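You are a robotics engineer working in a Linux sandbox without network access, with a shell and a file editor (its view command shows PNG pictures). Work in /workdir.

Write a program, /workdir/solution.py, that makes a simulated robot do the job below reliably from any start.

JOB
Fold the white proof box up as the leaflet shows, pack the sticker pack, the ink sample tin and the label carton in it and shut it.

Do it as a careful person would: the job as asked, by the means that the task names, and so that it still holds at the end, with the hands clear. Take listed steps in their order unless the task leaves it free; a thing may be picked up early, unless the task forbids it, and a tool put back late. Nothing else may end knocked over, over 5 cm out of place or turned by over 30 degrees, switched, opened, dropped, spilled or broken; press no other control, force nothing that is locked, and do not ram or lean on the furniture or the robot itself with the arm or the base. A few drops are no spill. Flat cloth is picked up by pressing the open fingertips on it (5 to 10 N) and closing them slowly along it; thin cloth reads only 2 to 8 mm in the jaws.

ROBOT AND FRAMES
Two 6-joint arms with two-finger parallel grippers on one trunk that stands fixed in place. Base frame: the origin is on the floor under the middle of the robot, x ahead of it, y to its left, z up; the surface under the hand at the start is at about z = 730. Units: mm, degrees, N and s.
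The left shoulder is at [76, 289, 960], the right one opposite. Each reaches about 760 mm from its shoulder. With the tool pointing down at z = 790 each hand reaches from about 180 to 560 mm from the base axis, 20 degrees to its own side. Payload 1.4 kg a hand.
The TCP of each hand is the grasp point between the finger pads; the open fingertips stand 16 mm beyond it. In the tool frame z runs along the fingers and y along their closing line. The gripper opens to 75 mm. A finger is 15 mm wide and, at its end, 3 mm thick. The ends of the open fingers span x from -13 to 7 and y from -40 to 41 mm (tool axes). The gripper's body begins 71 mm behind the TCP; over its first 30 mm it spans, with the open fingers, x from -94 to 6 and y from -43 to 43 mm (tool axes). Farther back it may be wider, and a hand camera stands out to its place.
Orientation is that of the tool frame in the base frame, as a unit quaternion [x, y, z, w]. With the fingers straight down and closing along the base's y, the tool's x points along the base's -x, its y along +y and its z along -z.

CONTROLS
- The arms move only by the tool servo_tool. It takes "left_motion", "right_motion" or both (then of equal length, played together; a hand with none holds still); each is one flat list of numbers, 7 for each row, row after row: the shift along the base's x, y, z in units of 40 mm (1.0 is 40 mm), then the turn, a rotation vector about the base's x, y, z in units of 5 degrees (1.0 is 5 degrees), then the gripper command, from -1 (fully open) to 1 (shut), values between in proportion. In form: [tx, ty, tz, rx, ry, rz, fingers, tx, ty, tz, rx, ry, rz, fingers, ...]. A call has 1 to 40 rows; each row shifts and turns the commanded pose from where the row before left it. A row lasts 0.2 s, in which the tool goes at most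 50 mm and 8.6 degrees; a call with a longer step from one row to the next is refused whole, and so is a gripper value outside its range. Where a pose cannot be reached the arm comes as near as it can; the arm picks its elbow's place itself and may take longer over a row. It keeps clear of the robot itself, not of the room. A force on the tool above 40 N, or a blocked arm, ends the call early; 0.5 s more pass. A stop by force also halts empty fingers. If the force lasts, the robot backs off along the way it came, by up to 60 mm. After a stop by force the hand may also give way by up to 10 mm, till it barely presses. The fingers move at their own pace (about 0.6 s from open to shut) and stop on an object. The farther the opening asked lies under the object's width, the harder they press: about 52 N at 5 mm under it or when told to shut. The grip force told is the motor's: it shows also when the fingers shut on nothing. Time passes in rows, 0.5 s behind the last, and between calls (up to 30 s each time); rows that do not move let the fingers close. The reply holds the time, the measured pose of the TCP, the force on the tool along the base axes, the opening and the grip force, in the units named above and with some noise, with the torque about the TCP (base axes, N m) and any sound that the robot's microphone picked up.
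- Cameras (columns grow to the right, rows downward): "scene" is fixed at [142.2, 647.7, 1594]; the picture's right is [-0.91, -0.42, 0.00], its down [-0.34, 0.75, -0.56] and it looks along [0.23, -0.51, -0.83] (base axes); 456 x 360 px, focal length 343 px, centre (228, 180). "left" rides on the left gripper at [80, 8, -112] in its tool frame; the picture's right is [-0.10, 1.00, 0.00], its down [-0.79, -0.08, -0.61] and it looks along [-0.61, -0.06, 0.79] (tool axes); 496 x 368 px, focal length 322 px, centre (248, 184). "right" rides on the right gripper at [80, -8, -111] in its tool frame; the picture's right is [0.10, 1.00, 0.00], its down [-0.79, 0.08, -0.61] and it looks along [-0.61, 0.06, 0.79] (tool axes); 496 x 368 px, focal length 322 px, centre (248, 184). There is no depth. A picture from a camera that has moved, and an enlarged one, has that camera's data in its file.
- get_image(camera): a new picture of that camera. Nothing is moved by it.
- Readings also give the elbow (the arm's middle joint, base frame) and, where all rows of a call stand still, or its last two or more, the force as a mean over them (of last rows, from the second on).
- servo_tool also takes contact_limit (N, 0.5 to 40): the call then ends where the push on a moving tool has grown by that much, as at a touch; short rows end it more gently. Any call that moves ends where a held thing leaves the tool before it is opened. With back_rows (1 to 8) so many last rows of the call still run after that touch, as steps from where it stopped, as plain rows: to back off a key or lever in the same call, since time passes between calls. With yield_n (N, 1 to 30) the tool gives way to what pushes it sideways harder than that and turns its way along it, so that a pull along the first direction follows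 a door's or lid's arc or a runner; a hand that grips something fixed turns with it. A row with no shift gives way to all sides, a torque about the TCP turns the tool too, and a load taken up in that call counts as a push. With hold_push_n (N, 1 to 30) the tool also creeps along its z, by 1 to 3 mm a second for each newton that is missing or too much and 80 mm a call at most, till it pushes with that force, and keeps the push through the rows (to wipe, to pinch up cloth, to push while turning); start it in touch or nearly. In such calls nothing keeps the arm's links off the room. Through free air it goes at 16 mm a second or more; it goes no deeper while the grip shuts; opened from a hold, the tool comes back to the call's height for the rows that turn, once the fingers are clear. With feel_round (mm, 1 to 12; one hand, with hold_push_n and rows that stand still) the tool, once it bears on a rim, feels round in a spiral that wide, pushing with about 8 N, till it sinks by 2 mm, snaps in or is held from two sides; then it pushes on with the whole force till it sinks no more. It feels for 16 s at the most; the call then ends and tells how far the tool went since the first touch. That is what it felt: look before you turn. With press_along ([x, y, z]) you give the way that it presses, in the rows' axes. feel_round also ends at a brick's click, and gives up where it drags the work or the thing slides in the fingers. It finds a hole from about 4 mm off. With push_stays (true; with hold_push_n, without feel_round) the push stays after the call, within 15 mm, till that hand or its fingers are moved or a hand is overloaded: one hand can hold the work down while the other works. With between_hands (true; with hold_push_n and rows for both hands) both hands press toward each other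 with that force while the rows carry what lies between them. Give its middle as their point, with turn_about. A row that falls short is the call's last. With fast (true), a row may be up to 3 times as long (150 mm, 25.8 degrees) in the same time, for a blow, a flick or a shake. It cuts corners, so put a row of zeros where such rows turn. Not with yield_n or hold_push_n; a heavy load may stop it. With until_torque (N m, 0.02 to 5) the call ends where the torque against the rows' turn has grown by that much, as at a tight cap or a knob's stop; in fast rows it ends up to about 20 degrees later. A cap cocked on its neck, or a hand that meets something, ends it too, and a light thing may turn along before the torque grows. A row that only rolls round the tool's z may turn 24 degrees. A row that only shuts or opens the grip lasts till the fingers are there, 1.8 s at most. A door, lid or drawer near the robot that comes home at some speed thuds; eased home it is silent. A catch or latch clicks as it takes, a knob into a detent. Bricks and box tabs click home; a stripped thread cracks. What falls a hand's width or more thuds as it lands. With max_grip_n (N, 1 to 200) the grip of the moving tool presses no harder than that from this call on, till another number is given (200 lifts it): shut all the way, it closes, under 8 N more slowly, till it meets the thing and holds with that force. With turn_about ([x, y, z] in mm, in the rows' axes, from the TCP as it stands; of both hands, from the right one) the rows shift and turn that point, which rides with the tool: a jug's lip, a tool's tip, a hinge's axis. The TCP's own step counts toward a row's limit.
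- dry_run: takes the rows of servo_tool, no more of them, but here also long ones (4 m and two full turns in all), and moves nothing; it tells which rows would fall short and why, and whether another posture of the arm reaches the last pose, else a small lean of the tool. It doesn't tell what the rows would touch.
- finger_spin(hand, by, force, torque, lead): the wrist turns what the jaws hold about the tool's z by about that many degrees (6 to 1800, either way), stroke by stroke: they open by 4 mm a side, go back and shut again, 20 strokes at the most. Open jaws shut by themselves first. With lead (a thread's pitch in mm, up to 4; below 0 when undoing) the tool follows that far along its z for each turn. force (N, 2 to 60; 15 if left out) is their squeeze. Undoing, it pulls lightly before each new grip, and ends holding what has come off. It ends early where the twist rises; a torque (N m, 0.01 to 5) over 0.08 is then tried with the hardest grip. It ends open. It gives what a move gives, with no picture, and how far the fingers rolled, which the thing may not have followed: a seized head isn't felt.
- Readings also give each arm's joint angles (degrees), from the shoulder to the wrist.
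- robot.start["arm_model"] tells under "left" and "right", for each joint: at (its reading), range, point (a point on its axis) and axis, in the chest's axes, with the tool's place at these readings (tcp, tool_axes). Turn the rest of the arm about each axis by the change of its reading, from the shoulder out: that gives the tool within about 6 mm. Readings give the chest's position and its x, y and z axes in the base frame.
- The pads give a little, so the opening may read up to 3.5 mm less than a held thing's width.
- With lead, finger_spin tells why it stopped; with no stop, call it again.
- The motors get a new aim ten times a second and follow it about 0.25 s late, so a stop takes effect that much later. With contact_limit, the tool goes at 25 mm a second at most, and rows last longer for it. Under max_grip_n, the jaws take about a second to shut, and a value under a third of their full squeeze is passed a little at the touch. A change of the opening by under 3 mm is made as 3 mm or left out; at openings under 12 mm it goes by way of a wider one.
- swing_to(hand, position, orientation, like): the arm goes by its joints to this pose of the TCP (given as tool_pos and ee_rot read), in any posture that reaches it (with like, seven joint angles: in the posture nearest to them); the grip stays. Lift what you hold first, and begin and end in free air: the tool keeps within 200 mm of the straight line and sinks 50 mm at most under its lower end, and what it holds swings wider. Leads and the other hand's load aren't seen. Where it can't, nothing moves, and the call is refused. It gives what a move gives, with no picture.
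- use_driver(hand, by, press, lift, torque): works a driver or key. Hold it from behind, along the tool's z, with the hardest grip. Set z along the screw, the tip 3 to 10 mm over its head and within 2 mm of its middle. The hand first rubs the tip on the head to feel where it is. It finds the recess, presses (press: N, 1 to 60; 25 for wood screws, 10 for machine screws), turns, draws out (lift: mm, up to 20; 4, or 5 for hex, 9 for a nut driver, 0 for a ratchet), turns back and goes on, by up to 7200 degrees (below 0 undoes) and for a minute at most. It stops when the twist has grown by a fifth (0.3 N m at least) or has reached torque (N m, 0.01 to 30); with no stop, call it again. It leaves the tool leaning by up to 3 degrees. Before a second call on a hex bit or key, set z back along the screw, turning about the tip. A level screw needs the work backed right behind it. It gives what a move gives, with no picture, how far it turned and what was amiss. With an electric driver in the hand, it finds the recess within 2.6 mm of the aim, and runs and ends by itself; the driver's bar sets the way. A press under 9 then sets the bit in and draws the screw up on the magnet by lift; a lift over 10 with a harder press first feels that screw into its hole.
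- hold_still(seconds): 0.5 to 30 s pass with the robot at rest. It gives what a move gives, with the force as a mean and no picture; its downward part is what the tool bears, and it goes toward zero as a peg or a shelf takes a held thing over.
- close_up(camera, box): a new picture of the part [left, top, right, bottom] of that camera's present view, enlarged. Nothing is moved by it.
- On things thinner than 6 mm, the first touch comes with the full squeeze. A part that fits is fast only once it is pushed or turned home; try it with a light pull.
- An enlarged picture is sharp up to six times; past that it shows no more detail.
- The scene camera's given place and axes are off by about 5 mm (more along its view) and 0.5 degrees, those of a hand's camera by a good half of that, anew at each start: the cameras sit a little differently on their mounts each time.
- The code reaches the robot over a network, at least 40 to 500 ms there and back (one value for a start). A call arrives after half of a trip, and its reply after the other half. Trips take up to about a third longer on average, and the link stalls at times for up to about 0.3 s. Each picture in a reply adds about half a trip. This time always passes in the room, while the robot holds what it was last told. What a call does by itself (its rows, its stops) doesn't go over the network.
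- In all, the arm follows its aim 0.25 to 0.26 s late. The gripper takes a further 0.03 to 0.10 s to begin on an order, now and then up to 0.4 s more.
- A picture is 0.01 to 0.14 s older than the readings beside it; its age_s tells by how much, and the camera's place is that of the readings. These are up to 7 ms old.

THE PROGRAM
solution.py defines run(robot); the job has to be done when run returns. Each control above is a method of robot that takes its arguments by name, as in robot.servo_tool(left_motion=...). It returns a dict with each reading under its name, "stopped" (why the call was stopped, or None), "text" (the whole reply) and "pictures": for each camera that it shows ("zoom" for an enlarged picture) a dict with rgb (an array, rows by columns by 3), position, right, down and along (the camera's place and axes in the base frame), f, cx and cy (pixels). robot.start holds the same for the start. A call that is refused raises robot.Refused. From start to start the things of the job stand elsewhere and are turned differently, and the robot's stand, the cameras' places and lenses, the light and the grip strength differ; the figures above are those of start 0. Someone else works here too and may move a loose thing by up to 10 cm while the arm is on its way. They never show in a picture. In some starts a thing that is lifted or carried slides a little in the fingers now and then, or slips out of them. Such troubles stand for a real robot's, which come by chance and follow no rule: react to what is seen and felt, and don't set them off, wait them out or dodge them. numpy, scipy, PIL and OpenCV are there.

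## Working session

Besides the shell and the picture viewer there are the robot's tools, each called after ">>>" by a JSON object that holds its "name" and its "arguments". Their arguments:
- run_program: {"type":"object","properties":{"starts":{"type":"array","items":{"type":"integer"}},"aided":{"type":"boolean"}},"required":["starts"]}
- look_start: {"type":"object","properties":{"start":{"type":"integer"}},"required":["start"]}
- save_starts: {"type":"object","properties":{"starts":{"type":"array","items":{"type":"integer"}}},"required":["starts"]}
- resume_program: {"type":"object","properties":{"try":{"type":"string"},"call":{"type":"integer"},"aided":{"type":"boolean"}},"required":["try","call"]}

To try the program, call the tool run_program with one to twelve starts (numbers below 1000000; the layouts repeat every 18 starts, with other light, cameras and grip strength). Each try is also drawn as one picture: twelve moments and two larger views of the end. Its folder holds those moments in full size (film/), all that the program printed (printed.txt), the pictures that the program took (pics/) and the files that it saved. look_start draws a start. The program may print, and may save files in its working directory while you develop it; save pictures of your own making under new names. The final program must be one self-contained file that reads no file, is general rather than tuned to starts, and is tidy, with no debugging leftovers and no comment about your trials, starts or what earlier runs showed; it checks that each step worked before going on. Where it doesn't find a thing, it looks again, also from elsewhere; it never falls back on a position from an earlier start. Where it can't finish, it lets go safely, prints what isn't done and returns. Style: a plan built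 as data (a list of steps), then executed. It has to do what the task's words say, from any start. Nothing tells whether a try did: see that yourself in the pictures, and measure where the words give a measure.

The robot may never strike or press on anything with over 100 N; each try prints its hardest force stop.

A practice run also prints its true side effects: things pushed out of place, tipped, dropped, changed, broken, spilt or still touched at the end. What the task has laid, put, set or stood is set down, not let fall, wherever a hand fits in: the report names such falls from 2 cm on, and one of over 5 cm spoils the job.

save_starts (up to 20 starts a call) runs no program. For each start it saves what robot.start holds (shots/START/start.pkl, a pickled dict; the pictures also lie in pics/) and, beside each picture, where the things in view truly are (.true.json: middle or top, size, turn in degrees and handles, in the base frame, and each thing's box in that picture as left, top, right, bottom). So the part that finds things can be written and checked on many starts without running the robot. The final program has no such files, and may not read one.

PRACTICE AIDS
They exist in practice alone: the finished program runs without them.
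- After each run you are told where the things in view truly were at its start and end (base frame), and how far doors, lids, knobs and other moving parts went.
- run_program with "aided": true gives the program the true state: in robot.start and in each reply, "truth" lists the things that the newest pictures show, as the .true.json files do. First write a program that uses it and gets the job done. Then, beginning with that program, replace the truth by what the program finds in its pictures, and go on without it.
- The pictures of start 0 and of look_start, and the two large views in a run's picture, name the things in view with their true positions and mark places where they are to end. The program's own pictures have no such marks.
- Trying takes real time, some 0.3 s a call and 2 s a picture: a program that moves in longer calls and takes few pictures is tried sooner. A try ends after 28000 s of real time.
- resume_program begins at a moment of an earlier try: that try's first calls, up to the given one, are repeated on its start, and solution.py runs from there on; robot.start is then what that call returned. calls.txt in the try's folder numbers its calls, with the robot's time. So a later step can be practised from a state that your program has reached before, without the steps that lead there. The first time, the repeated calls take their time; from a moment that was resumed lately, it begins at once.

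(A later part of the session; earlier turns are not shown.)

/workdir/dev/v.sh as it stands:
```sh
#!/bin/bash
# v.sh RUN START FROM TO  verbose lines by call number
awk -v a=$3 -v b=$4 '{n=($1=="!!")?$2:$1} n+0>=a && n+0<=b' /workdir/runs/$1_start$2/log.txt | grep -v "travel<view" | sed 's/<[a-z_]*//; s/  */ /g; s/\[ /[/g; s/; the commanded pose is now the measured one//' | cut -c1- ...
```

```bash
cd /workdir; for r in 044 049 051; do echo "=== $r"; tail -32 runs/${r}_start13/log.txt | cut -c1-210; done; cat runs/051_start13/solution.py | tail -30
```

```text
=== 044
   dry every row is in reach
   choose 12 left (-1, 0, 83)
    ear [-96.2 119.2  23.4] w 2.2 sq 48.6 F [ 0.1 -0.9  0. ] M [4. 4. 4.]
    ear top [-72.6  53.1  26.7] w 2.6 sq 26.2 F [ 1.1 -1.4 -1. ] M [38. -1. 19.]
  pic11 top [389.5 200.3  -9.1] z 732.0 tilt 0 LS=82 RS=82 WT=1 IW=26 RFE=-1 LBE=142 RBE=-1
  pic12 done [389.5 200.3  -9.1] z 732.0 tilt 0 LS=78 RS=82 WT=1 IW=26 RFE=-1 LBE=84 RBE=-1?
   dry every row is in reach
   choose 12 left (-1, 0, 83)
    ear [ 93.8 120.2  29.7] w 2.2 sq 38.1 F [-0.9  0.1  5.6] M [-3.  9. -1.]
    ear top [68.9 55.5 32.4] w 2.2 sq 26.3 F [-1.2  0.1  1.3] M [-5. -1. -3.]
  pic13 top [389.5 200.3  -9.1] z 731.0 tilt 0 LS=78 RS=85 WT=1 IW=26 RFE=-1 LBE=84 RBE=142
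  pic14 done [389.6 200.2  -9.1] z 732.0 tilt 0 LS=78 RS=82 WT=1 IW=26 RFE=-1 LBE=84 RBE=81
== call 97 
   dry every row is in reach
   choose 12 right (210, -40)
   dry every row is in reach
   choose 3.1 left (1, 0, 78)
  !! 102 the left forearm leant on something, up to 8 N
    ear [ -95.6 -121.1   22. ] w 2.6 sq 49.3 F [-0.6  0.7  1.3] M [-6.  3. -5.]
    ear top [-76.7 -62.2  28.7] w 2.6 sq 22.6 F [ 0.7 -4.1 -1.5] M [14. -1.  5.]
  pic15 top [384.3 196.   -7.2] z 733.0 tilt 1 LS=77 RS=66 FW=-6 WT=4 IW=14 BW=1 LFE=141 RFE=-12 LBE=84 RBE=81?
  pic16 done [384.8 195.1  -7.4] z 732.0 tilt 0 LS=75 RS=65 FW=-2 WT=2 IW=14 LFE=84 RFE=-9 LBE=84 RBE=81
   dry every row is in reach
   choose 12 right (165, -40)
   dry every row is in reach
   choose 1.7 left (1, 0, 83)
    ear [  97.4 -116.8   21.4] w 2.2 sq 41.9 F [-5.9  1.2  1.8] M [ 8. -5.  2.]
    ear top [ 70.2 -55.9  26.7] w 2.6 sq 27.2 F [ 1.7 -1.8 -0.8] M [25.  1. 22.]
  pic17 top [385.8 194.2  -7.4] z 732.0 tilt 0 LS=75 RS=83 FW=-1 IW=11 LFE=84 RFE=140 LBE=84 RBE=81?
  pic18 done [386.1 194.   -7.6] z 732.0 tilt 0 LS=75 RS=82 IW=11 LFE=84 RFE=81 LBE=84 RBE=81
  pic19 scene [386.1 194.   -7.6] z 732.0 tilt 0 LS=75 RS=82 IW=14 LFE=84 RFE=81 LBE=84 RBE=81
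== call 132 
=== 049
    -22 34 w40 [-29.  -35.1  47.2] w 39.7 sq 0.5 F [ 2.4 -1.6 22.5] M [-11.  32.  11.]
  pic3  [384.8 197.9  -9.5] z 731.0 tilt 0 LS=81 RS=81 FW=92 WT=16 IW=82 LFE=100 RFE=100 LBE=84 RBE=81
  !! 197 stopped in row 1 (right hand): the held thing left the tool; the commanded pose is now the measured one
    -17 26 w24 [-22.4 -28.4   7. ] w 24.3 sq 1.8 F [0.1 0.3 0.8] M [-3.  5.  0.]
  pic4  [382.9 194.9  -8.4] z 732.0 tilt 0 LS=87 RS=87 FW=90 WT=41 IW=120 LFE=90 RFE=90 LBE=84 RBE=81
    -9 20 w8 [ -6.2 -35.7  17.2] w 9.9 sq 15.8 F [-1.1  1.7 -2.2] M [-2. -2. -4.]
  pic5  [378.2 190.8  -9. ] z 737.0 tilt 4 LS=88 RS=88 FW=90 WT=58 IW=121 BW=4 LFE=90 RFE=90 LBE=84 RBE=81
    squeezed [  2.1 -37.1  17.1] w 9.0 sq 52.0 F [-2.4  1.7 -3.3] M [ -8. -23.  -8.]
  pic6  [375.8 187.7  -9. ] z 738.0 tilt 3 LS=88 RS=88 FW=90 WT=60 IW=120 BW=3 LFE=90 RFE=90 LBE=84 RBE=81
== call 206 
   dry left hand would fall short: row 5, 6, 7, 8, 9, 10 (row 5: the arm would meet the other arm; short by 4.0 mm and 4.0 degrees; another posture of the ar
   dry left hand would fall short: row 6, 7, 8, 9, 10 (row 6: the arm would meet the other arm; short by 25.0 mm and 23.0 degrees; another posture of the arm
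   dry left hand would fall short: row 5, 6, 7, 8, 9, 10 (row 5: the arm would meet the other arm; short by 7.0 mm and 7.0 degrees; no clear posture reaches 
   dry every row is in reach
   choose 6.9 left (120, -10, 10)
    press 8 [-4.8 55.  55.1] w 0.0 sq 40.1 F [0.9 1.7 9.7] M [-9.  2.  0.]
  pic7  [365. 193.  -9.] z 738.0 tilt 4 LS=88 RS=88 FW=90 WT=60 IW=119 BW=1 LID=1 LFE=90 RFE=90 LBE=84 RBE=81
    press 16 [-5.3 54.7 52.5] w 0.0 sq 39.8 F [ 0.7  0.3 17.7] M [-5. -2.  4.]
  pic8  [365. 193.  -9.] z 738.0 tilt 4 LS=88 RS=88 FW=90 WT=60 IW=119 BW=1 LID=1 LFE=90 RFE=90 LBE=84 RBE=81
  !! 222 left hand out of reach, approached as far as the arm can: row 2 (row 2: the arm would meet the other arm; short by 11.0 mm and 1.0 degrees)
    press 24 [-5.6 54.8 52.2] w 0.0 sq 40.3 F [ 2.   2.9 21.6] M [-11.   1.   3.]
  pic9  [365. 193.  -9.] z 738.0 tilt 4 LS=88 RS=88 FW=90 WT=60 IW=119 BW=1 LID=1 LFE=90 RFE=90 LBE=84 RBE=81
  !! 225 left hand out of reach, approached as far as the arm can: row 1 (row 1: the arm would meet the other arm; short by 39.0 mm and 7.0 degrees)
    press 30 [-5.6 54.8 52.2] w 0.0 sq 39.6 F [ 1.6  2.5 21.9] M [-14.   3.   6.]
  pic10  [365. 193.  -9.] z 738.0 tilt 4 LS=88 RS=88 FW=90 WT=60 IW=119 BW=1 LID=1 LFE=90 RFE=90 LBE=84 RBE=81
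  !! 228 left hand out of reach, approached as far as the arm can: row 1 (row 1: the arm would meet the other arm; short by 37.0 mm and 7.0 degrees)
    press 35 [-5.8 54.3 51.9] w 0.0 sq 40.5 F [ 1.1  2.5 21.2] M [-17.   4.   5.]
  pic11  [365. 193.  -9.] z 738.0 tilt 4 LS=88 RS=88 FW=90 WT=60 IW=119 BW=1 LID=1 LFE=90 RFE=90 LBE=84 RBE=81
  pic12  [365. 193.  -8.] z 737.0 tilt 4 LS=88 RS=88 FW=90 WT=60 IW=119 BW=1 LID=1 LFE=90 RFE=90 LBE=84 RBE=81
== call 232 
  !! 233 left hand out of reach, approached as far as the arm can: row 1 (row 1: the arm would meet the other arm; short by 28.0 mm and 6.0 degrees)
  pic13  [365. 193.  -8.] z 737.0 tilt 4 LS=88 RS=88 FW=90 WT=60 IW=119 BW=1 LID=1 LFE=90 RFE=90 LBE=84 RBE=81
=== 051
    down [  0.7 -31.2   5.2] w 9.0 sq 16.5 F [-5.2  2.7  3.5] M [-11.   9.  -7.]
  pic1  [371.  179.8  -9.2] z 731.0 tilt 0 LS=88 RS=88 FW=90 WT=60 IW=120 LFE=90 RFE=90 LBE=84 RBE=81
   dry left hand would fall short: row 8, 9, 10 (row 8: joint 4 at its end (1 is at the shoulder); short by 24.0 mm and 22.0 degrees; no clear posture reache
   dry every row is in reach
   choose 12 left (120, -10, 20)
== call 217 
    press 12 [-6.7 73.4 50.5] w 0.0 sq 40.6 F [ 0.9  3.7 12.5] M [-5. -8.  1.]
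    R [ -2.4 -28.2   4.4] w 9.0 sq 16.8 F [-3.4  1.8  1.6] M [-11.   2.  -3.]
  pic2  [370. 179.  -9.] z 731.0 tilt 0 LS=88 RS=88 FW=90 WT=60 IW=119 LFE=90 RFE=90 LBE=84 RBE=81
    press 24 [-6.6 72.5 48.2] w 0.0 sq 40.3 F [ 1.3  2.6 23. ] M [ -5. -12.   6.]
    R [ -3.2 -27.9   5.2] w 9.0 sq 16.4 F [-3.5  2.2  2.6] M [-8.  6. -1.]
  pic3  [370. 179.  -9.] z 731.0 tilt 0 LS=88 RS=88 FW=90 WT=61 IW=119 LFE=90 RFE=90 LBE=84 RBE=81
    press 30 [-7.5 70.8 45.7] w 0.0 sq 40.2 F [ 0.6  0.3 27.4] M [ -7. -18.  12.]
    R [ -3.1 -27.9   5.2] w 9.0 sq 16.5 F [-3.4  1.4  2.1] M [-9.  8. -3.]
  pic4  [370. 179.  -9.] z 731.0 tilt 0 LS=88 RS=88 FW=90 WT=62 IW=117 LFE=90 RFE=90 LBE=84 RBE=81
    press 35 [-7.6 69.3 42.9] w 0.0 sq 39.8 F [-0.3  1.1 29.2] M [ -9. -25.   6.]
    R [ -2.5 -28.2   4.8] w 9.0 sq 17.0 F [-3.4  1.8  2.9] M [-9. -1.  1.]
  pic5  [370. 179.  -9.] z 731.0 tilt 0 LS=88 RS=88 FW=90 WT=66 IW=114 LFE=90 RFE=90 LBE=84 RBE=81
  !! 230 heard: click, click
    w 12 [ -0.8 -28.1   4.4] w 12.2 sq 0.6 F [-1.   1.3  5.1] M [-7. -1. -3.]
  pic6  [370. 179.  -9.] z 731.0 tilt 0 LS=89 RS=89 FW=90 WT=88 IW=92 LFE=90 RFE=90 LBE=84 RBE=81
    w 0 [ -0.6 -28.2   4. ] w 8.6 sq 35.6 F [1.9 0.1 4.7] M [0. 5. 4.]
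  pic7  [369. 179.  -9.] z 732.0 tilt 0 LS=89 RS=89 FW=90 WT=89 IW=91 LFE=90 RFE=90 LBE=84 RBE=81
    w 14 [  0.1 -27.7   4.8] w 13.8 sq 0.5 F [-3.   1.   5.3] M [-3. -7. -1.]
  pic8  [369. 179.  -9.] z 731.0 tilt 0 LS=89 RS=89 FW=90 WT=90 IW=90 LFE=90 RFE=90 LBE=84 RBE=81
    w 0 [ -0.5 -27.9   4. ] w 9.0 sq 33.8 F [-0.4  1.2  5.7] M [-10.   0.   6.]
  pic9  [369. 178.  -8.] z 731.0 tilt 0 LS=89 RS=89 FW=90 WT=90 IW=90 LFE=90 RFE=90 LBE=84 RBE=81
    w 18 [  3.1 -27.8   4.8] w 17.9 sq 0.1 F [-2.   1.   4.9] M [-3.  1.  3.]
  pic10  [369. 178.  -8.] z 731.0 tilt 0 LS=89 RS=89 FW=90 WT=91 IW=90 LFE=90 RFE=90 LBE=84 RBE=81
    w 0 [  0.8 -28.3   4.3] w 9.0 sq 33.2 F [2.4 0.2 3.5] M [ 1. 15.  9.]
  pic11  [368. 178.  -8.] z 731.0 tilt 0 LS=89 RS=89 FW=90 WT=92 IW=89 LFE=90 RFE=90 LBE=84 RBE=81
== call 241 
import sys
sys.path.insert(0,'/workdir/dev')
from devjob import *
def run(robot): drive(J,robot,13,go,('049_start13',206))
def go(j):
    L,R=j.arms['left'],j.arms['right']
    R.extra*=0
    T=R.true(); j.move(R,Way(T,0,rows=2),max_grip_n=17); j.look('right')
    C=j.box.crease('front wall')
    T=C*placed(fingers(0,20,-1),vec(-3.4,-35,12))
    j.move(R,Way(T,0,push=[(tip(),-5*Z)],speed=6)); j.st(R,C,'down'); j.look('right')
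    C=j.box.crease('front wall')
    def pose(arm, yaw, lean, tilt, z):
        return C * placed(turn(Y, -tilt) @ turn(X, lean) @ turn(Z, yaw) @ fingers(), vec(-4, 72, z))
    o = j.choose(product([L], (60, 90, 120, 240, 270, 300), (-20, -10), (10, 20)), lambda *o: [pose(*o, 70), pose(*o, 52)], lambda a, y, l, t: -.2 * (abs(l) + t))
    j.travel(L, pose(*o, 66), 0)
    j.move(L, Way(pose(*o, 55), speed=8)); j.mark()
    for force in (12, 24, 30, 35):
        j.move(L, Way(pose(*o, 53), push=[(tip(), -force * Z)]))
        j.wait(3); j.st(L, C, f'press {force}'); j.st(R,C,'R'); j.look('right')
    for w in (12,0,14,0,18,0):
        j.move(R,Way(T,w,push=[(tip(),-5*Z)],rows=5),max_grip_n=30); j.st(R,C,f'w {w}'); j.look('right')
    j.mark()
```

```bash
cd /workdir; cat src/4a_vision.py
```

```text
# ---------------------------------------------------------------- seeing the box

SLOT = [(31.5, -81.3), (31.5, -76.7), (68, -76.7), (68, -81.3)]
SHEET_CORNER, SHEET_SCALE = vec(-150, -200), 4


def draw_sheet():
    """The flat blank as a raster of panel numbers, 255 where there is no card."""
    sheet = np.full((550 * SHEET_SCALE, 300 * SHEET_SCALE), 255, np.uint8)
    for i, name in enumerate(PANELS):
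        cv2.fillPoly(sheet, [np.int32(np.rint((outline(name) - SHEET_CORNER) * SHEET_SCALE))], i)
    return sheet


SHEET = draw_sheet()


def panel_at(points):
    i = np.clip(np.rint((points[..., :2] - SHEET_CORNER) * SHEET_SCALE), 0, np.array(SHEET.shape[::-1]) - 1).astype(int)
    return SHEET[i[..., 1], i[..., 0]]


def edge_samples():
    """Spots along the blank's cut edges and creases: panel, place, way out of the panel, and whether it is a crease."""
    found = []
    loops = [*((i, outline(name)) for i, name in enumerate(PANELS)), (0, np.array(SLOT)), (0, np.array(SLOT)[::-1] * (-1, 1))]
    for i, corners in loops:
        for a, b in zip(corners, np.roll(corners, -1, 0)):
            n, out = int(np.linalg.norm(b - a) / 5), unit(b - a)[::-1] * (1, -1)
            for spot in a + (b - a) * (np.arange(n)[:, None] + .5) / max(n, 1):
                beside = panel_at(spot + out)
                crease = i > 0 and beside == PANELS.index(HINGES[PANELS[i]][0])
                if crease or beside in (255, i):
                    found.append((i, *spot, MID, *out, 0, crease))
    found = np.array(found)
    return found[:, 0].astype(int), found[:, 1:4], found[:, 4:7], found[:, 7] > 0


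EDGE_PANEL, EDGE_SPOT, EDGE_OUT, EDGE_CREASE = edge_samples()


def marks(box, picture):
    """The box's edges that a camera should see: places, tangents (dark on their left), panels, and whether the dark side is known."""
    frames, eye = [box.panel(name) for name in PANELS], picture.camera.p
    R, origin = np.array([F.R for F in frames]), np.array([F.p for F in frames])
    spot = np.einsum('nij,nj->ni', R[EDGE_PANEL], EDGE_SPOT) + origin[EDGE_PANEL]
    out, up = np.einsum('nij,nj->ni', R[EDGE_PANEL], EDGE_OUT), R[EDGE_PANEL, :, 2]
    ray = eye - spot
    far = np.linalg.norm(ray, axis=1)
    facing, ahead = (ray * up).sum(1) / far, (ray * out).sum(1) / far
    face = np.where(facing > 0, 1, -1)[:, None] * up
    cut = ~EDGE_CREASE & (2 * MID * ahead * picture.f / far > .7)
    folded = vec(0, *box.angle.values())[EDGE_PANEL] > 35
    near = np.where(EDGE_CREASE, folded & (np.abs(facing) > .15), cut | (np.abs(facing) > .1))
    beyond = cut & (2 * MID * ahead * picture.f / far > 1.6) & (spot[:, 2] > TABLE + 6)
    inward = np.where(EDGE_CREASE & (facing > 0), MID, 0)[:, None] * out
    P = np.r_[(spot + MID * face - inward)[near], (spot - MID * face)[beyond]]
    dark = np.r_[np.where(cut[:, None], -face, out)[near], face[beyond]]
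    T = np.cross(up, out)
    T = np.r_[T[near], T[beyond]]
    T *= np.sign((np.cross(P - eye, T) * dark).sum(1))[:, None]
    panel = np.r_[EDGE_PANEL[near], EDGE_PANEL[beyond]]
    signed = np.r_[(cut | (~EDGE_CREASE & (face[:, 2] > .85)))[near], beyond[beyond]]

    local, lens = np.einsum('pji,pnj->pni', R, P - origin[:, None]), np.einsum('pji,pj->pi', R, eye - origin)[:, None]
    index, hidden = np.arange(len(PANELS))[:, None], False
    for level in (0, 2 * MID):
        t = (level - local[..., 2]) / (lens[..., 2] - local[..., 2] + 1e-9)
        hit = panel_at(local + t[..., None] * (lens - local)) == index
        hidden |= (hit & (t > .004) & (t < 1) & (index != panel)).any(0)
    return P[~hidden], T[~hidden], panel[~hidden], signed[~hidden]


def sample(image, at):
    return cv2.remap(image, at[..., 0].astype(np.float32), at[..., 1].astype(np.float32), cv2.INTER_LINEAR)


def tidy(mask, *steps):
    """Closes gaps (size above zero) and removes specks (below zero), in that order of steps."""
    mask = np.uint8(mask)
    for size in steps:
        mask = cv2.morphologyEx(mask, cv2.MORPH_CLOSE if size > 0 else cv2.MORPH_OPEN, np.ones((abs(size),) * 2))
    return mask


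class Picture:
    """A hand camera's picture, its edges, and where the camera was; what is dark and within these balls is the robot."""

    def __init__(self, arm, picture, balls):
        self.arm, self.q, self.camera = arm, arm.q.copy(), arm.camera(arm.q)
        self.rgb, self.f, self.centre = picture['rgb'], picture['f'], vec(picture['cx'], picture['cy']) - .5
        grey = cv2.GaussianBlur(np.float32(self.rgb.min(2)), (0, 0), 1.5)
        rays = np.dstack([*(np.mgrid[:grey.shape[0]:4, :grey.shape[1]:4][::-1] - self.centre[:, None, None]), np.full(grey[::4, ::4].shape, self.f)])
        centres = self.camera.inv()(balls[:, :3])
        ahead = rays @ centres.T / np.linalg.norm(rays, axis=2, keepdims=True)
        within = ((ahead > 0) & ((centres ** 2).sum(1) - ahead ** 2 < balls[:, 3] ** 2)).any(2)
        robot = tidy(grey < .4 * np.percentile(grey, 90), -5) & cv2.resize(np.uint8(within), grey.shape[::-1])
        self.clear = np.pad(1 - cv2.dilate(robot, np.ones((9, 9)))[2:-2, 2:-2], 2)

    @lru_cache(maxsize=4)
    def slope(self):
        shade = np.log(cv2.GaussianBlur(np.float32(self.rgb.min(2)), (0, 0), .8) + 10)
        return np.dstack([cv2.Sobel(shade, cv2.CV_32F, *d) * self.clear / 8 for d in ((1, 0), (0, 1))])

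    def pixels(self, points):
        d = (points - self.camera.p) @ self.camera.R
        return self.centre + self.f * d[..., :2] / np.maximum(d[..., 2:], 1e-3)

    def normals(self, P, T):
        n = np.cross(P - self.camera.p, T) @ self.camera.R[:, :2]
        return n / np.linalg.norm(n, axis=-1, keepdims=True)

    def shows(self, points):
        return sample(self.clear, np.clip(self.pixels(points), -9, 999)[None])[0] > 0

    @lru_cache(maxsize=4)
    def spread(self, reach):
        """For 16 directions, and 8 of either sign: by how many percent edges within so many pixels are commoner than by chance."""
        (gx, gy), size = np.moveaxis(self.slope(), 2, 0), (reach | 1,) * 2
        maps = np.zeros((24, *gx.shape), np.int8)
        for k in range(24):
            c, s = np.float32((cos(22.5 * k), sin(22.5 * k)))
            across = -gx * c - gy * s
            strong = np.clip(((across if k < 16 else np.abs(across)) - np.abs(gx * s - gy * c) - .006) / .025, 0, 1)
            wide = cv2.blur(cv2.dilate(strong, np.ones(size)), size)
            maps[k] = np.rint(100 * (wide - cv2.blur(wide, (8 * reach + 15,) * 2) - .15) * self.clear)
        return maps

    def evidence(self, P, T, signed, reach):
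        """How much better than by chance edges run within so many pixels of these marks."""
        at = np.clip(np.rint(self.pixels(P)), 0, np.array(self.clear.shape[::-1]) - 1).astype(int)
        n = self.normals(P, T)
        k = np.rint(np.arctan2(n[..., 1], n[..., 0]) * 8 / np.pi).astype(int) % 16
        return self.spread(reach)[np.where(signed, k, 16 + k % 8), at[..., 1], at[..., 0]].sum(-1, dtype=float) / 100

    def match(self, P, T, signed, reach):
        """For each mark: the image normal, how many pixels along it the edge lies, and how plain that edge is."""
        n, steps = self.normals(P, T), np.arange(-reach - .5, reach + .6, .5)
        g = sample(self.slope(), self.pixels(P)[:, None] + steps[:, None] * n[:, None])
        across, along = -(g * n[:, None]).sum(2), g[..., 0] * n[:, 1:] - g[..., 1] * n[:, :1]
        rise = np.where(signed[:, None], across, np.abs(across)) - .7 * np.abs(along)
        peak = (rise[:, 1:-1] >= rise[:, :-2]) & (rise[:, 1:-1] >= rise[:, 2:])
        k = 1 + (peak * np.minimum(rise, .03 + .1 * rise)[:, 1:-1] * (1 - .5 * (steps[1:-1] / reach) ** 2)).argmax(1)
        before, top, after = (rise[np.arange(len(k)), k + d] for d in (-1, 0, 1))
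        offset = steps[k] + .25 * np.clip((after - before) / np.maximum(2 * top - before - after, 1e-6), -1, 1)
        return n, offset, np.clip((top - .006) / .02, 0, 1) * peak.any(1)


def search_pose(box, pictures, span, swing, step, but=(), keep=1):
    """The best poses of the box within a span of millimetres and a swing of degrees."""
    grid = np.arange(-span, span + .1, step)
    shifts = np.array([(x, y, 0) for x in grid for y in grid])
    loose = CARRIES[:, [name in but for name in HINGES]].any(1)
    rated = []
    for yaw in np.arange(-swing, swing + .1, step / 2.5):
        trial, score = box.moved(box.pose + (0, 0, yaw)), 0
        for picture in pictures:
            P, T, panel, signed = marks(trial, picture)
            use = np.flatnonzero(~loose[panel])[::1 + int(step > 3) + int(step > 6)]
            reach = int(round(1.5 * step * picture.f / np.linalg.norm(picture.camera.p - box.frame().p)))
            score = score + picture.evidence(P[use] + shifts[:, None], T[use], signed[use], min(reach, 15))
        rated += [(score[i], trial.pose + shifts[i]) for i in np.argsort(-score)[:keep]]
    best = []
    for _, pose in sorted(rated, key=lambda r: -r[0]):
        if len(best) < keep and all(np.linalg.norm((pose - other) * (1, 1, 2.5)) > 3 * step for other in best):
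            best.append(pose)
    return best


def search_angle(box, pictures, name):
    """The angle of a crease that the pictures bear out best; what is seen along the crease itself does not count."""
    C = box.crease(name)

    def score(trial, picture):
        P, T, _, signed = marks(trial, picture)
        rays = P - picture.camera.p
        off = np.abs(rays @ unit(np.cross(C(MID * Z) - picture.camera.p, C.R[:, 1]))) > .016 * np.linalg.norm(rays, axis=1)
        return picture.evidence(P[off], T[off], signed[off], 3)
    return max(range(-6, 126, 3), key=lambda angle: sum(score(box.bent({name: angle}), picture) for picture in pictures))


class Fit:
    """The box's pose and angles and the cameras' places, refined until the model's edges lie on the pictures'."""

    def __init__(self, box, pictures, pose=(8, 8, 3), angles=0, camera=(1.2, .25), reaches=(5, 4, 3, 2, 2)):
        self.box, self.pictures = box.moved(box.pose), pictures
        cameras, size = [picture.camera for picture in pictures], 3 + len(HINGES)
        prior = np.r_[pose, np.broadcast_to(angles, len(HINGES)), np.tile(np.repeat(camera, 3), len(pictures))].clip(1e-3) ** -2.
        x = np.zeros(len(prior))
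        for reach in reaches:
            self.rows = [self.equations(picture, reach) for picture in pictures]
            J = np.concatenate([np.c_[Jb, np.kron(np.eye(len(pictures))[i], Jc)] for i, (Jb, Jc, *_) in enumerate(self.rows)])
            offset, plain, self.panel = (np.concatenate([row[k] for row in self.rows]) for k in (2, 3, 4))
            step = np.zeros_like(x)
            for _ in range(4):
                weight = .5 * plain / (1 + ((offset - J @ step) / (.3 * reach)) ** 2) ** 2
                H = J.T @ (J * weight[:, None]) + np.diag(prior)
                step = np.linalg.solve(H, J.T @ (weight * offset) - prior * x)
            x += step
            self.box = box.moved(box.pose + x[:3]).bent({name: box.angle[name] + a for name, a in zip(HINGES, x[3:size])})
            for picture, C, d in zip(pictures, cameras, x[size:].reshape(-1, 6)):
                picture.camera = C * Frame(d[:3], from_rotvec(d[3:]))
        self.matched = plain * (np.abs(offset - J @ step) < 1.2)
        self.information, self.doubt = H[-6:, -6:], np.sqrt(np.diag(np.linalg.inv(H)))
        self.cameras = [picture.camera for picture in pictures]
        for picture, C in zip(pictures, cameras):
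            picture.camera = C

    def equations(self, picture, reach):
        """How each mark's pixel moves with the box and with the camera, where its edge is seen, how plainly, and its panel."""
        P, T, panel, signed = marks(self.box, picture)
        seen = picture.shows(P)
        if not seen.any():
            return np.zeros((0, 3 + len(HINGES))), np.zeros((0, 6)), np.zeros(0), np.zeros(0), np.zeros(0, int)
        P, T, panel, signed = P[seen], T[seen], panel[seen], signed[seen]
        n, offset, plain = picture.match(P, T, signed, reach)
        d = (P - picture.camera.p) @ picture.camera.R
        local = picture.f * np.c_[n, -(n * d[:, :2]).sum(1) / d[:, 2]] / d[:, 2:]
        g = local @ picture.camera.R.T
        creases = [self.box.crease(name) for name in HINGES]
        turns = np.array([(np.cross(-C.R[:, 1], P - C(MID * Z)) * g).sum(1) for C in creases]).T * CARRIES[panel]
        yaw = (np.cross(Z, P - self.box.frame().p) * g).sum(1)
        return np.c_[g[:, :2], np.radians(np.c_[yaw, turns])], -np.c_[local, np.radians(np.cross(d, local))], offset, plain, panel

    def share(self, name=None):
        """The share of the marks in view that lie on edges: of the whole box, or of what a crease carries."""
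        own = np.ones(len(self.panel), bool) if name is None else CARRIES[self.panel, list(HINGES).index(name)]
        return self.matched[own].sum() / (own.sum() + 5)


def sight(box, picture, span, swing, step):
    """Looks for the flat blank with a camera whose place is only roughly known; None if it is not there."""
    fits = [Fit(box.moved(pose), [picture], pose=(0, 0, 0), camera=(15, 3), reaches=(12, 9, 7, 5, 4, 3, 2, 2))
            for pose in search_pose(box, [picture], span, swing, step, keep=6)]
    best = max(fits, key=lambda fit: fit.matched.sum() * fit.share())
    return best if best.share() > .6 and best.matched.sum() > 50 else None


ERROR_SIZES = vec(.5, .7, .7, 4, 4, 4, 15, 8, 8, 3, 3, 2, .3, .3, .3)


def calibrate(arms, pose, sightings):
    """Sets the arms' errors so that all sightings agree on one pose of the blank, and returns that pose."""
    slack = np.diag(np.repeat((.35, .08), 3) ** 2)
    weights = [np.linalg.cholesky(np.linalg.inv(np.linalg.inv(fit.information) + slack)).T for fit in sightings]
    seen = [fit.box.frame().inv() * fit.cameras[0] for fit in sightings]

    def misfit(x):
        errors, blank, out = x[3:].reshape(len(arms), -1), planar(*x[:3]), []
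        for fit, W, C in zip(sightings, weights, seen):
            picture = fit.pictures[0]
            D = (blank * C).inv() * picture.arm.camera(picture.q, errors[arms.index(picture.arm)])
            r = W @ np.r_[D.p, np.degrees((D.R - D.R.T)[[2, 0, 1], [1, 2, 0]] / 2)]
            out.append(r / (1 + r @ r / 16) ** .25)
        return np.r_[np.concatenate(out), (errors / ERROR_SIZES).ravel()]
    x = least_squares(misfit, np.r_[pose, np.concatenate([arm.error for arm in arms])], x_scale=np.r_[9, 9, 2, np.tile(ERROR_SIZES, len(arms))], max_nfev=12).x
    for arm, error in zip(arms, x[3:].reshape(len(arms), -1)):
        arm.error = error
    return x[:3]
```

```bash
cd /workdir; dev/v.sh 080 16 880 992 | sed 's/ dq.*//' | cut -c1-130 | awk 'NR%1==0' | tail -75
```

```text
 883 ratchet l [1.6 -157.8 8.6] miss [1.5 1.5 -3.4] w 40.7 F [-1. -3. 13.]
 884 ratchet l [1.6 -157.8 8.7] miss [1.5 1.4 -3.5] w 40.7 F [-1. -3. 13.]
 885 ratchet l [1.6 -157.4 8.6] miss [1.5 1.7 -3.9] w 40.7 F [-2. -3. 14.]
 886 ratchet l [1.6 -157.5 9.1] miss [1.5 1.5 -3.5] w 40.7 F [-2. -3. 13.]
 888 ratchet l [-0.7 -167.3 72.7] miss [-0.8 -2.9 5.5] w 65.8 F [1. 0. -2.]
 898 travel l [-100.5 -1.5 71.1] miss [0.2 -1.6 0.2] w 26.0 F [-0. -2. 2.]
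 899 carry l [-95.9 -1.4 30.3] miss [-0.3 -1.6 -2.9] w 2.2 F [-0. -1. 1.]
 900 carry l [-72.5 -75.6 73. ] miss [0.9 0.7 2.1] w 24.2 F [-1. -2. -1.]
 906 travel l [2.4 45.8 16.9] miss [2.3 0.7 -1.3] w 0.0 F [-3. -2. 1.]
 907 hold l [4.7 49.6 0.1] miss [4.7 4.6 -5.1] w 0.0 F [1. 0. 20.]
 909 travel r [-31.8 -197.7 7.5] miss [3.3 2.4 3.5] w 0.0 F [-1. -0. 3.]
 910 settle r [-37. -200.3 2.9] miss [-1.9 -0.2 -1.1] w 0.0 F [-2. -2. 2.]
 911 settle r [-36.1 -201.2 3. ] miss [-1.1 -1.2 -1. ] w 0.0 F [-2. -0. 2.]
 912 settle r [-36.4 -201.5 2.2] miss [-1.4 -1.5 -1.8] w 0.0 F [-1. -1. 1.]
 913 track r [-32. -181.9 6.5] miss [3. -3.8 1.5] w 0.0 F [-2. -3. 2.]
 914 settle r [-33.9 -181.7 3.8] miss [1.1 -3.7 -1.3] w 0.0 F [-1. -3. 2.]
 915 settle r [-33.6 -181.2 3.9] miss [1.4 -3.2 -1.1] w 0.0 F [0. -3. 2.]
 916 settle r [-34.1 -180.5 3.3] miss [0.9 -2.5 -1.7] w 0.0 F [0. -3. 2.]
 917 track r [-35.2 -177.9 13.9] miss [-0.1 -3.8 -8.1] w 0.0 F [2. 1. -1.]
 918 settle r [-37.3 -176.2 19. ] miss [-2.3 -2.1 -3. ] w 0.0 F [1. -1. -3.]
 919 settle r [-37.6 -174.8 21.1] miss [-2.6 -0.8 -0.9] w 0.0 F [0. -1. -2.]
 920 settle r [-37.6 -174.8 21.2] miss [-2.6 -0.7 -0.8] w 0.0 F [-0. -1. -0.]
 921 track r [-37.8 -158. 41.4] miss [-2.7 0.5 0.4] w 0.0 F [0. -3. -1.]
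 922 settle r [-37.5 -157.6 41.7] miss [-2.5 0.9 0.7] w 0.0 F [1. -0. -1.]
 923 settle r [-37.3 -156.4 43.6] miss [-2.2 2.2 2.6] w 0.0 F [1. 0. -2.]
 924 settle r [-36.2 -157.3 42.2] miss [-1.2 1.2 1.2] w 0.0 F [2. -0. -1.]
 925 track r [-36.4 -151.6 48.3] miss [-1.3 -9.1 -8.3] w 0.0 F [-0. -4. -1.]
 926 settle r [-36.2 -146.3 52.7] miss [-1.2 -3.8 -3.8] w 0.0 F [0. -3. -3.]
 927 settle r [-36.6 -145.8 53.2] miss [-1.5 -3.3 -3.4] w 0.0 F [-1. -3. -2.]
 928 settle r [-35.7 -140.5 58. ] miss [-0.7 2. 1.5] w 0.0 F [1. -2. -1.]
 929 track r [-28.1 -113. 86.8] miss [7. 12.6 17.7] w 0.0 F [2. 1. -1.]
 930 settle r [-30. -117.7 81. ] miss [5.1 7.9 11.9] w 0.0 F [-0. -3. -2.]
 931 settle r [-32.5 -121.9 75.9] miss [2.5 3.7 6.7] w 0.0 F [1. -1. 0.]
 932 settle r [-35.3 -125.5 71. ] miss [-0.3 0.1 1.9] w 0.0 F [0. -2. 1.]
 933 track r [-37.1 -117.4 66.6] miss [-2.1 -10.9 -11.3] w 0.0 F [1. -4. -1.]
 934 settle r [-37.5 -112.5 70.1] miss [-2.4 -6. -7.8] w 0.0 F [-1. -5. 0.]
 935 settle r [-34.5 -105.6 77.6] miss [0.5 1. -0.2] w 0.0 F [-1. -4. 1.]
 936 track r [-35. -78.6 90.1] miss [0.1 8. 7.6] w 0.0 F [-1. -4. 1.]
 937 settle r [-34.9 -79. 89. ] miss [0.1 7.5 6.5] w 0.0 F [0. -4. 1.]
 938 settle r [-34.9 -79.1 89.5] miss [0.1 7.5 7. ] w 0.0 F [1. -1. 2.]
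 939 settle r [-34.2 -81.2 87.4] miss [0.9 5.3 4.9] w 0.0 F [-0. 1. 2.]
 940 track r [-34.7 -70.4 85.1] miss [0.3 2.2 4.6] w 0.0 F [-2. -4. 2.]
 941 settle r [-34.8 -69. 85.5] miss [0.2 3.6 5. ] w 0.0 F [-1. -3. 2.]
 942 settle r [-34. -69.6 84.6] miss [1. 3. 4.1] w 0.0 F [-1. -1. 4.]
 943 settle r [-33.3 -70.4 83.2] miss [1.8 2.1 2.7] w 0.0 F [-2. -5. 3.]
 944 track r [-33.8 -58.3 77.5] miss [1.2 6.3 7. ] w 0.0 F [-1. -2. 3.]
 945 settle r [-33.5 -58.2 77.1] miss [1.6 6.4 6.6] w 0.0 F [-0. -3. 5.]
 946 settle r [-32.5 -59.5 76.7] miss [2.5 5.1 6.2] w 0.0 F [1. 2. 4.]
 947 settle r [-32.9 -60.4 74.7] miss [2.1 4.2 4.2] w 0.0 F [1. 1. 5.]
 948 track r [-32.9 -79.8 55.1] miss [2.1 5.3 5.2] w 50.4 F [0. 2. 6.]
 949 settle r [-32.8 -84.7 50.4] miss [2.2 0.3 0.4] w 50.4 F [0. 1. 6.]
 950 track r [-34.2 -83.3 46.9] miss [0.8 2.4 5.9] w 50.4 F [-1. -3. 6.]
 951 settle r [-33.8 -81.6 46. ] miss [1.2 4.1 5. ] w 50.4 F [0. 1. 6.]
 952 settle r [-33.6 -81.2 45.9] miss [1.4 4.5 4.9] w 50.4 F [-0. -1. 8.]
 953 settle r [-33.1 -82.5 44.4] miss [2. 3.2 3.4] w 50.4 F [1. 3. 8.]
 954 track r [-34.6 -81.8 33.7] miss [0.5 2.5 0.7] w 40.7 F [-1. -1. 5.]
 955 settle r [-33.7 -83.1 33. ] miss [1.3 1.1 -0. ] w 40.7 F [-1. -1. 7.]
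 956 track r [-33.9 -77. 33.1] miss [1.1 4.5 13.7] w 24.9 F [-2. -3. 10.]
 957 settle r [-33.8 -77.7 31.9] miss [1.3 3.9 12.4] w 24.4 F [-2. -2. 12.]
 958 settle r [-33.6 -77.3 29.7] miss [1.4 4.2 10.3] w 24.4 F [-1. 2. 14.]
 959 settle r [-33.6 -77.8 25.9] miss [1.5 3.7 6.4] w 24.2 F [-1. -0. 14.]
 960 track r [-33.3 -81.4 21.8] miss [1.7 2.2 14.3] w 14.5 F [-3. -2. 16.]
 961 settle r [-32.6 -83.1 10. ] miss [2.4 0.5 2.5] w 13.0 F [-2. 2. 16.]
 !! 962 settle stopped in row 1 (right hand): the held thing left the tool
 962 settle r [-31.7 -79.9 5.8] miss [0. 0. 0.] w 12.3 F [1. -0. -0.]
 963 settle r [-33.9 -81.2 5.9] miss [1.1 2.4 -1.6] w 12.3 F [1. 8. -0.]
 964 let_go l [16.7 26. 121.9] miss [16.6 -19.1 56.8] w 0.0 F [0. 0. -2.]
 !! 986 leave left hand out of reach, approached as far as the arm can: row 3 (row 3: joint 4 at its end (1 is at the shoulder); s
 986 leave l [-52.4 48. 206.4] miss [0. 0. 0.] w 16.1 F [-2. 0. -2.]
 !! 987 travel left hand out of reach, approached as far as the arm can: row 1 (row 1: joint 4 at its end (1 is at the shoulder); 
 987 travel l [-51.8 47.5 206.3] miss [0. 0. 0.] w 16.1 F [-3. -0. -1.]
 989 travel l [-159. 222.9 154. ] miss [0.5 0. 0. ] w 16.1 F [2. 2. -0.]
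 990 leave r [-33.2 -82.7 6. ] miss [0.5 -1.5 0.8] w 28.6 F [1. 7. -0.]
 991 let_go r [-39.6 -90.8 59.8] miss [-5.9 -9.7 -5.5] w 28.2 F [-0. -0. -1.]
 992 travel r [-43.2 -99.6 64.8] miss [-3.6 -8.8 -8.4] w 28.2 F [3. 8. -1.]
```

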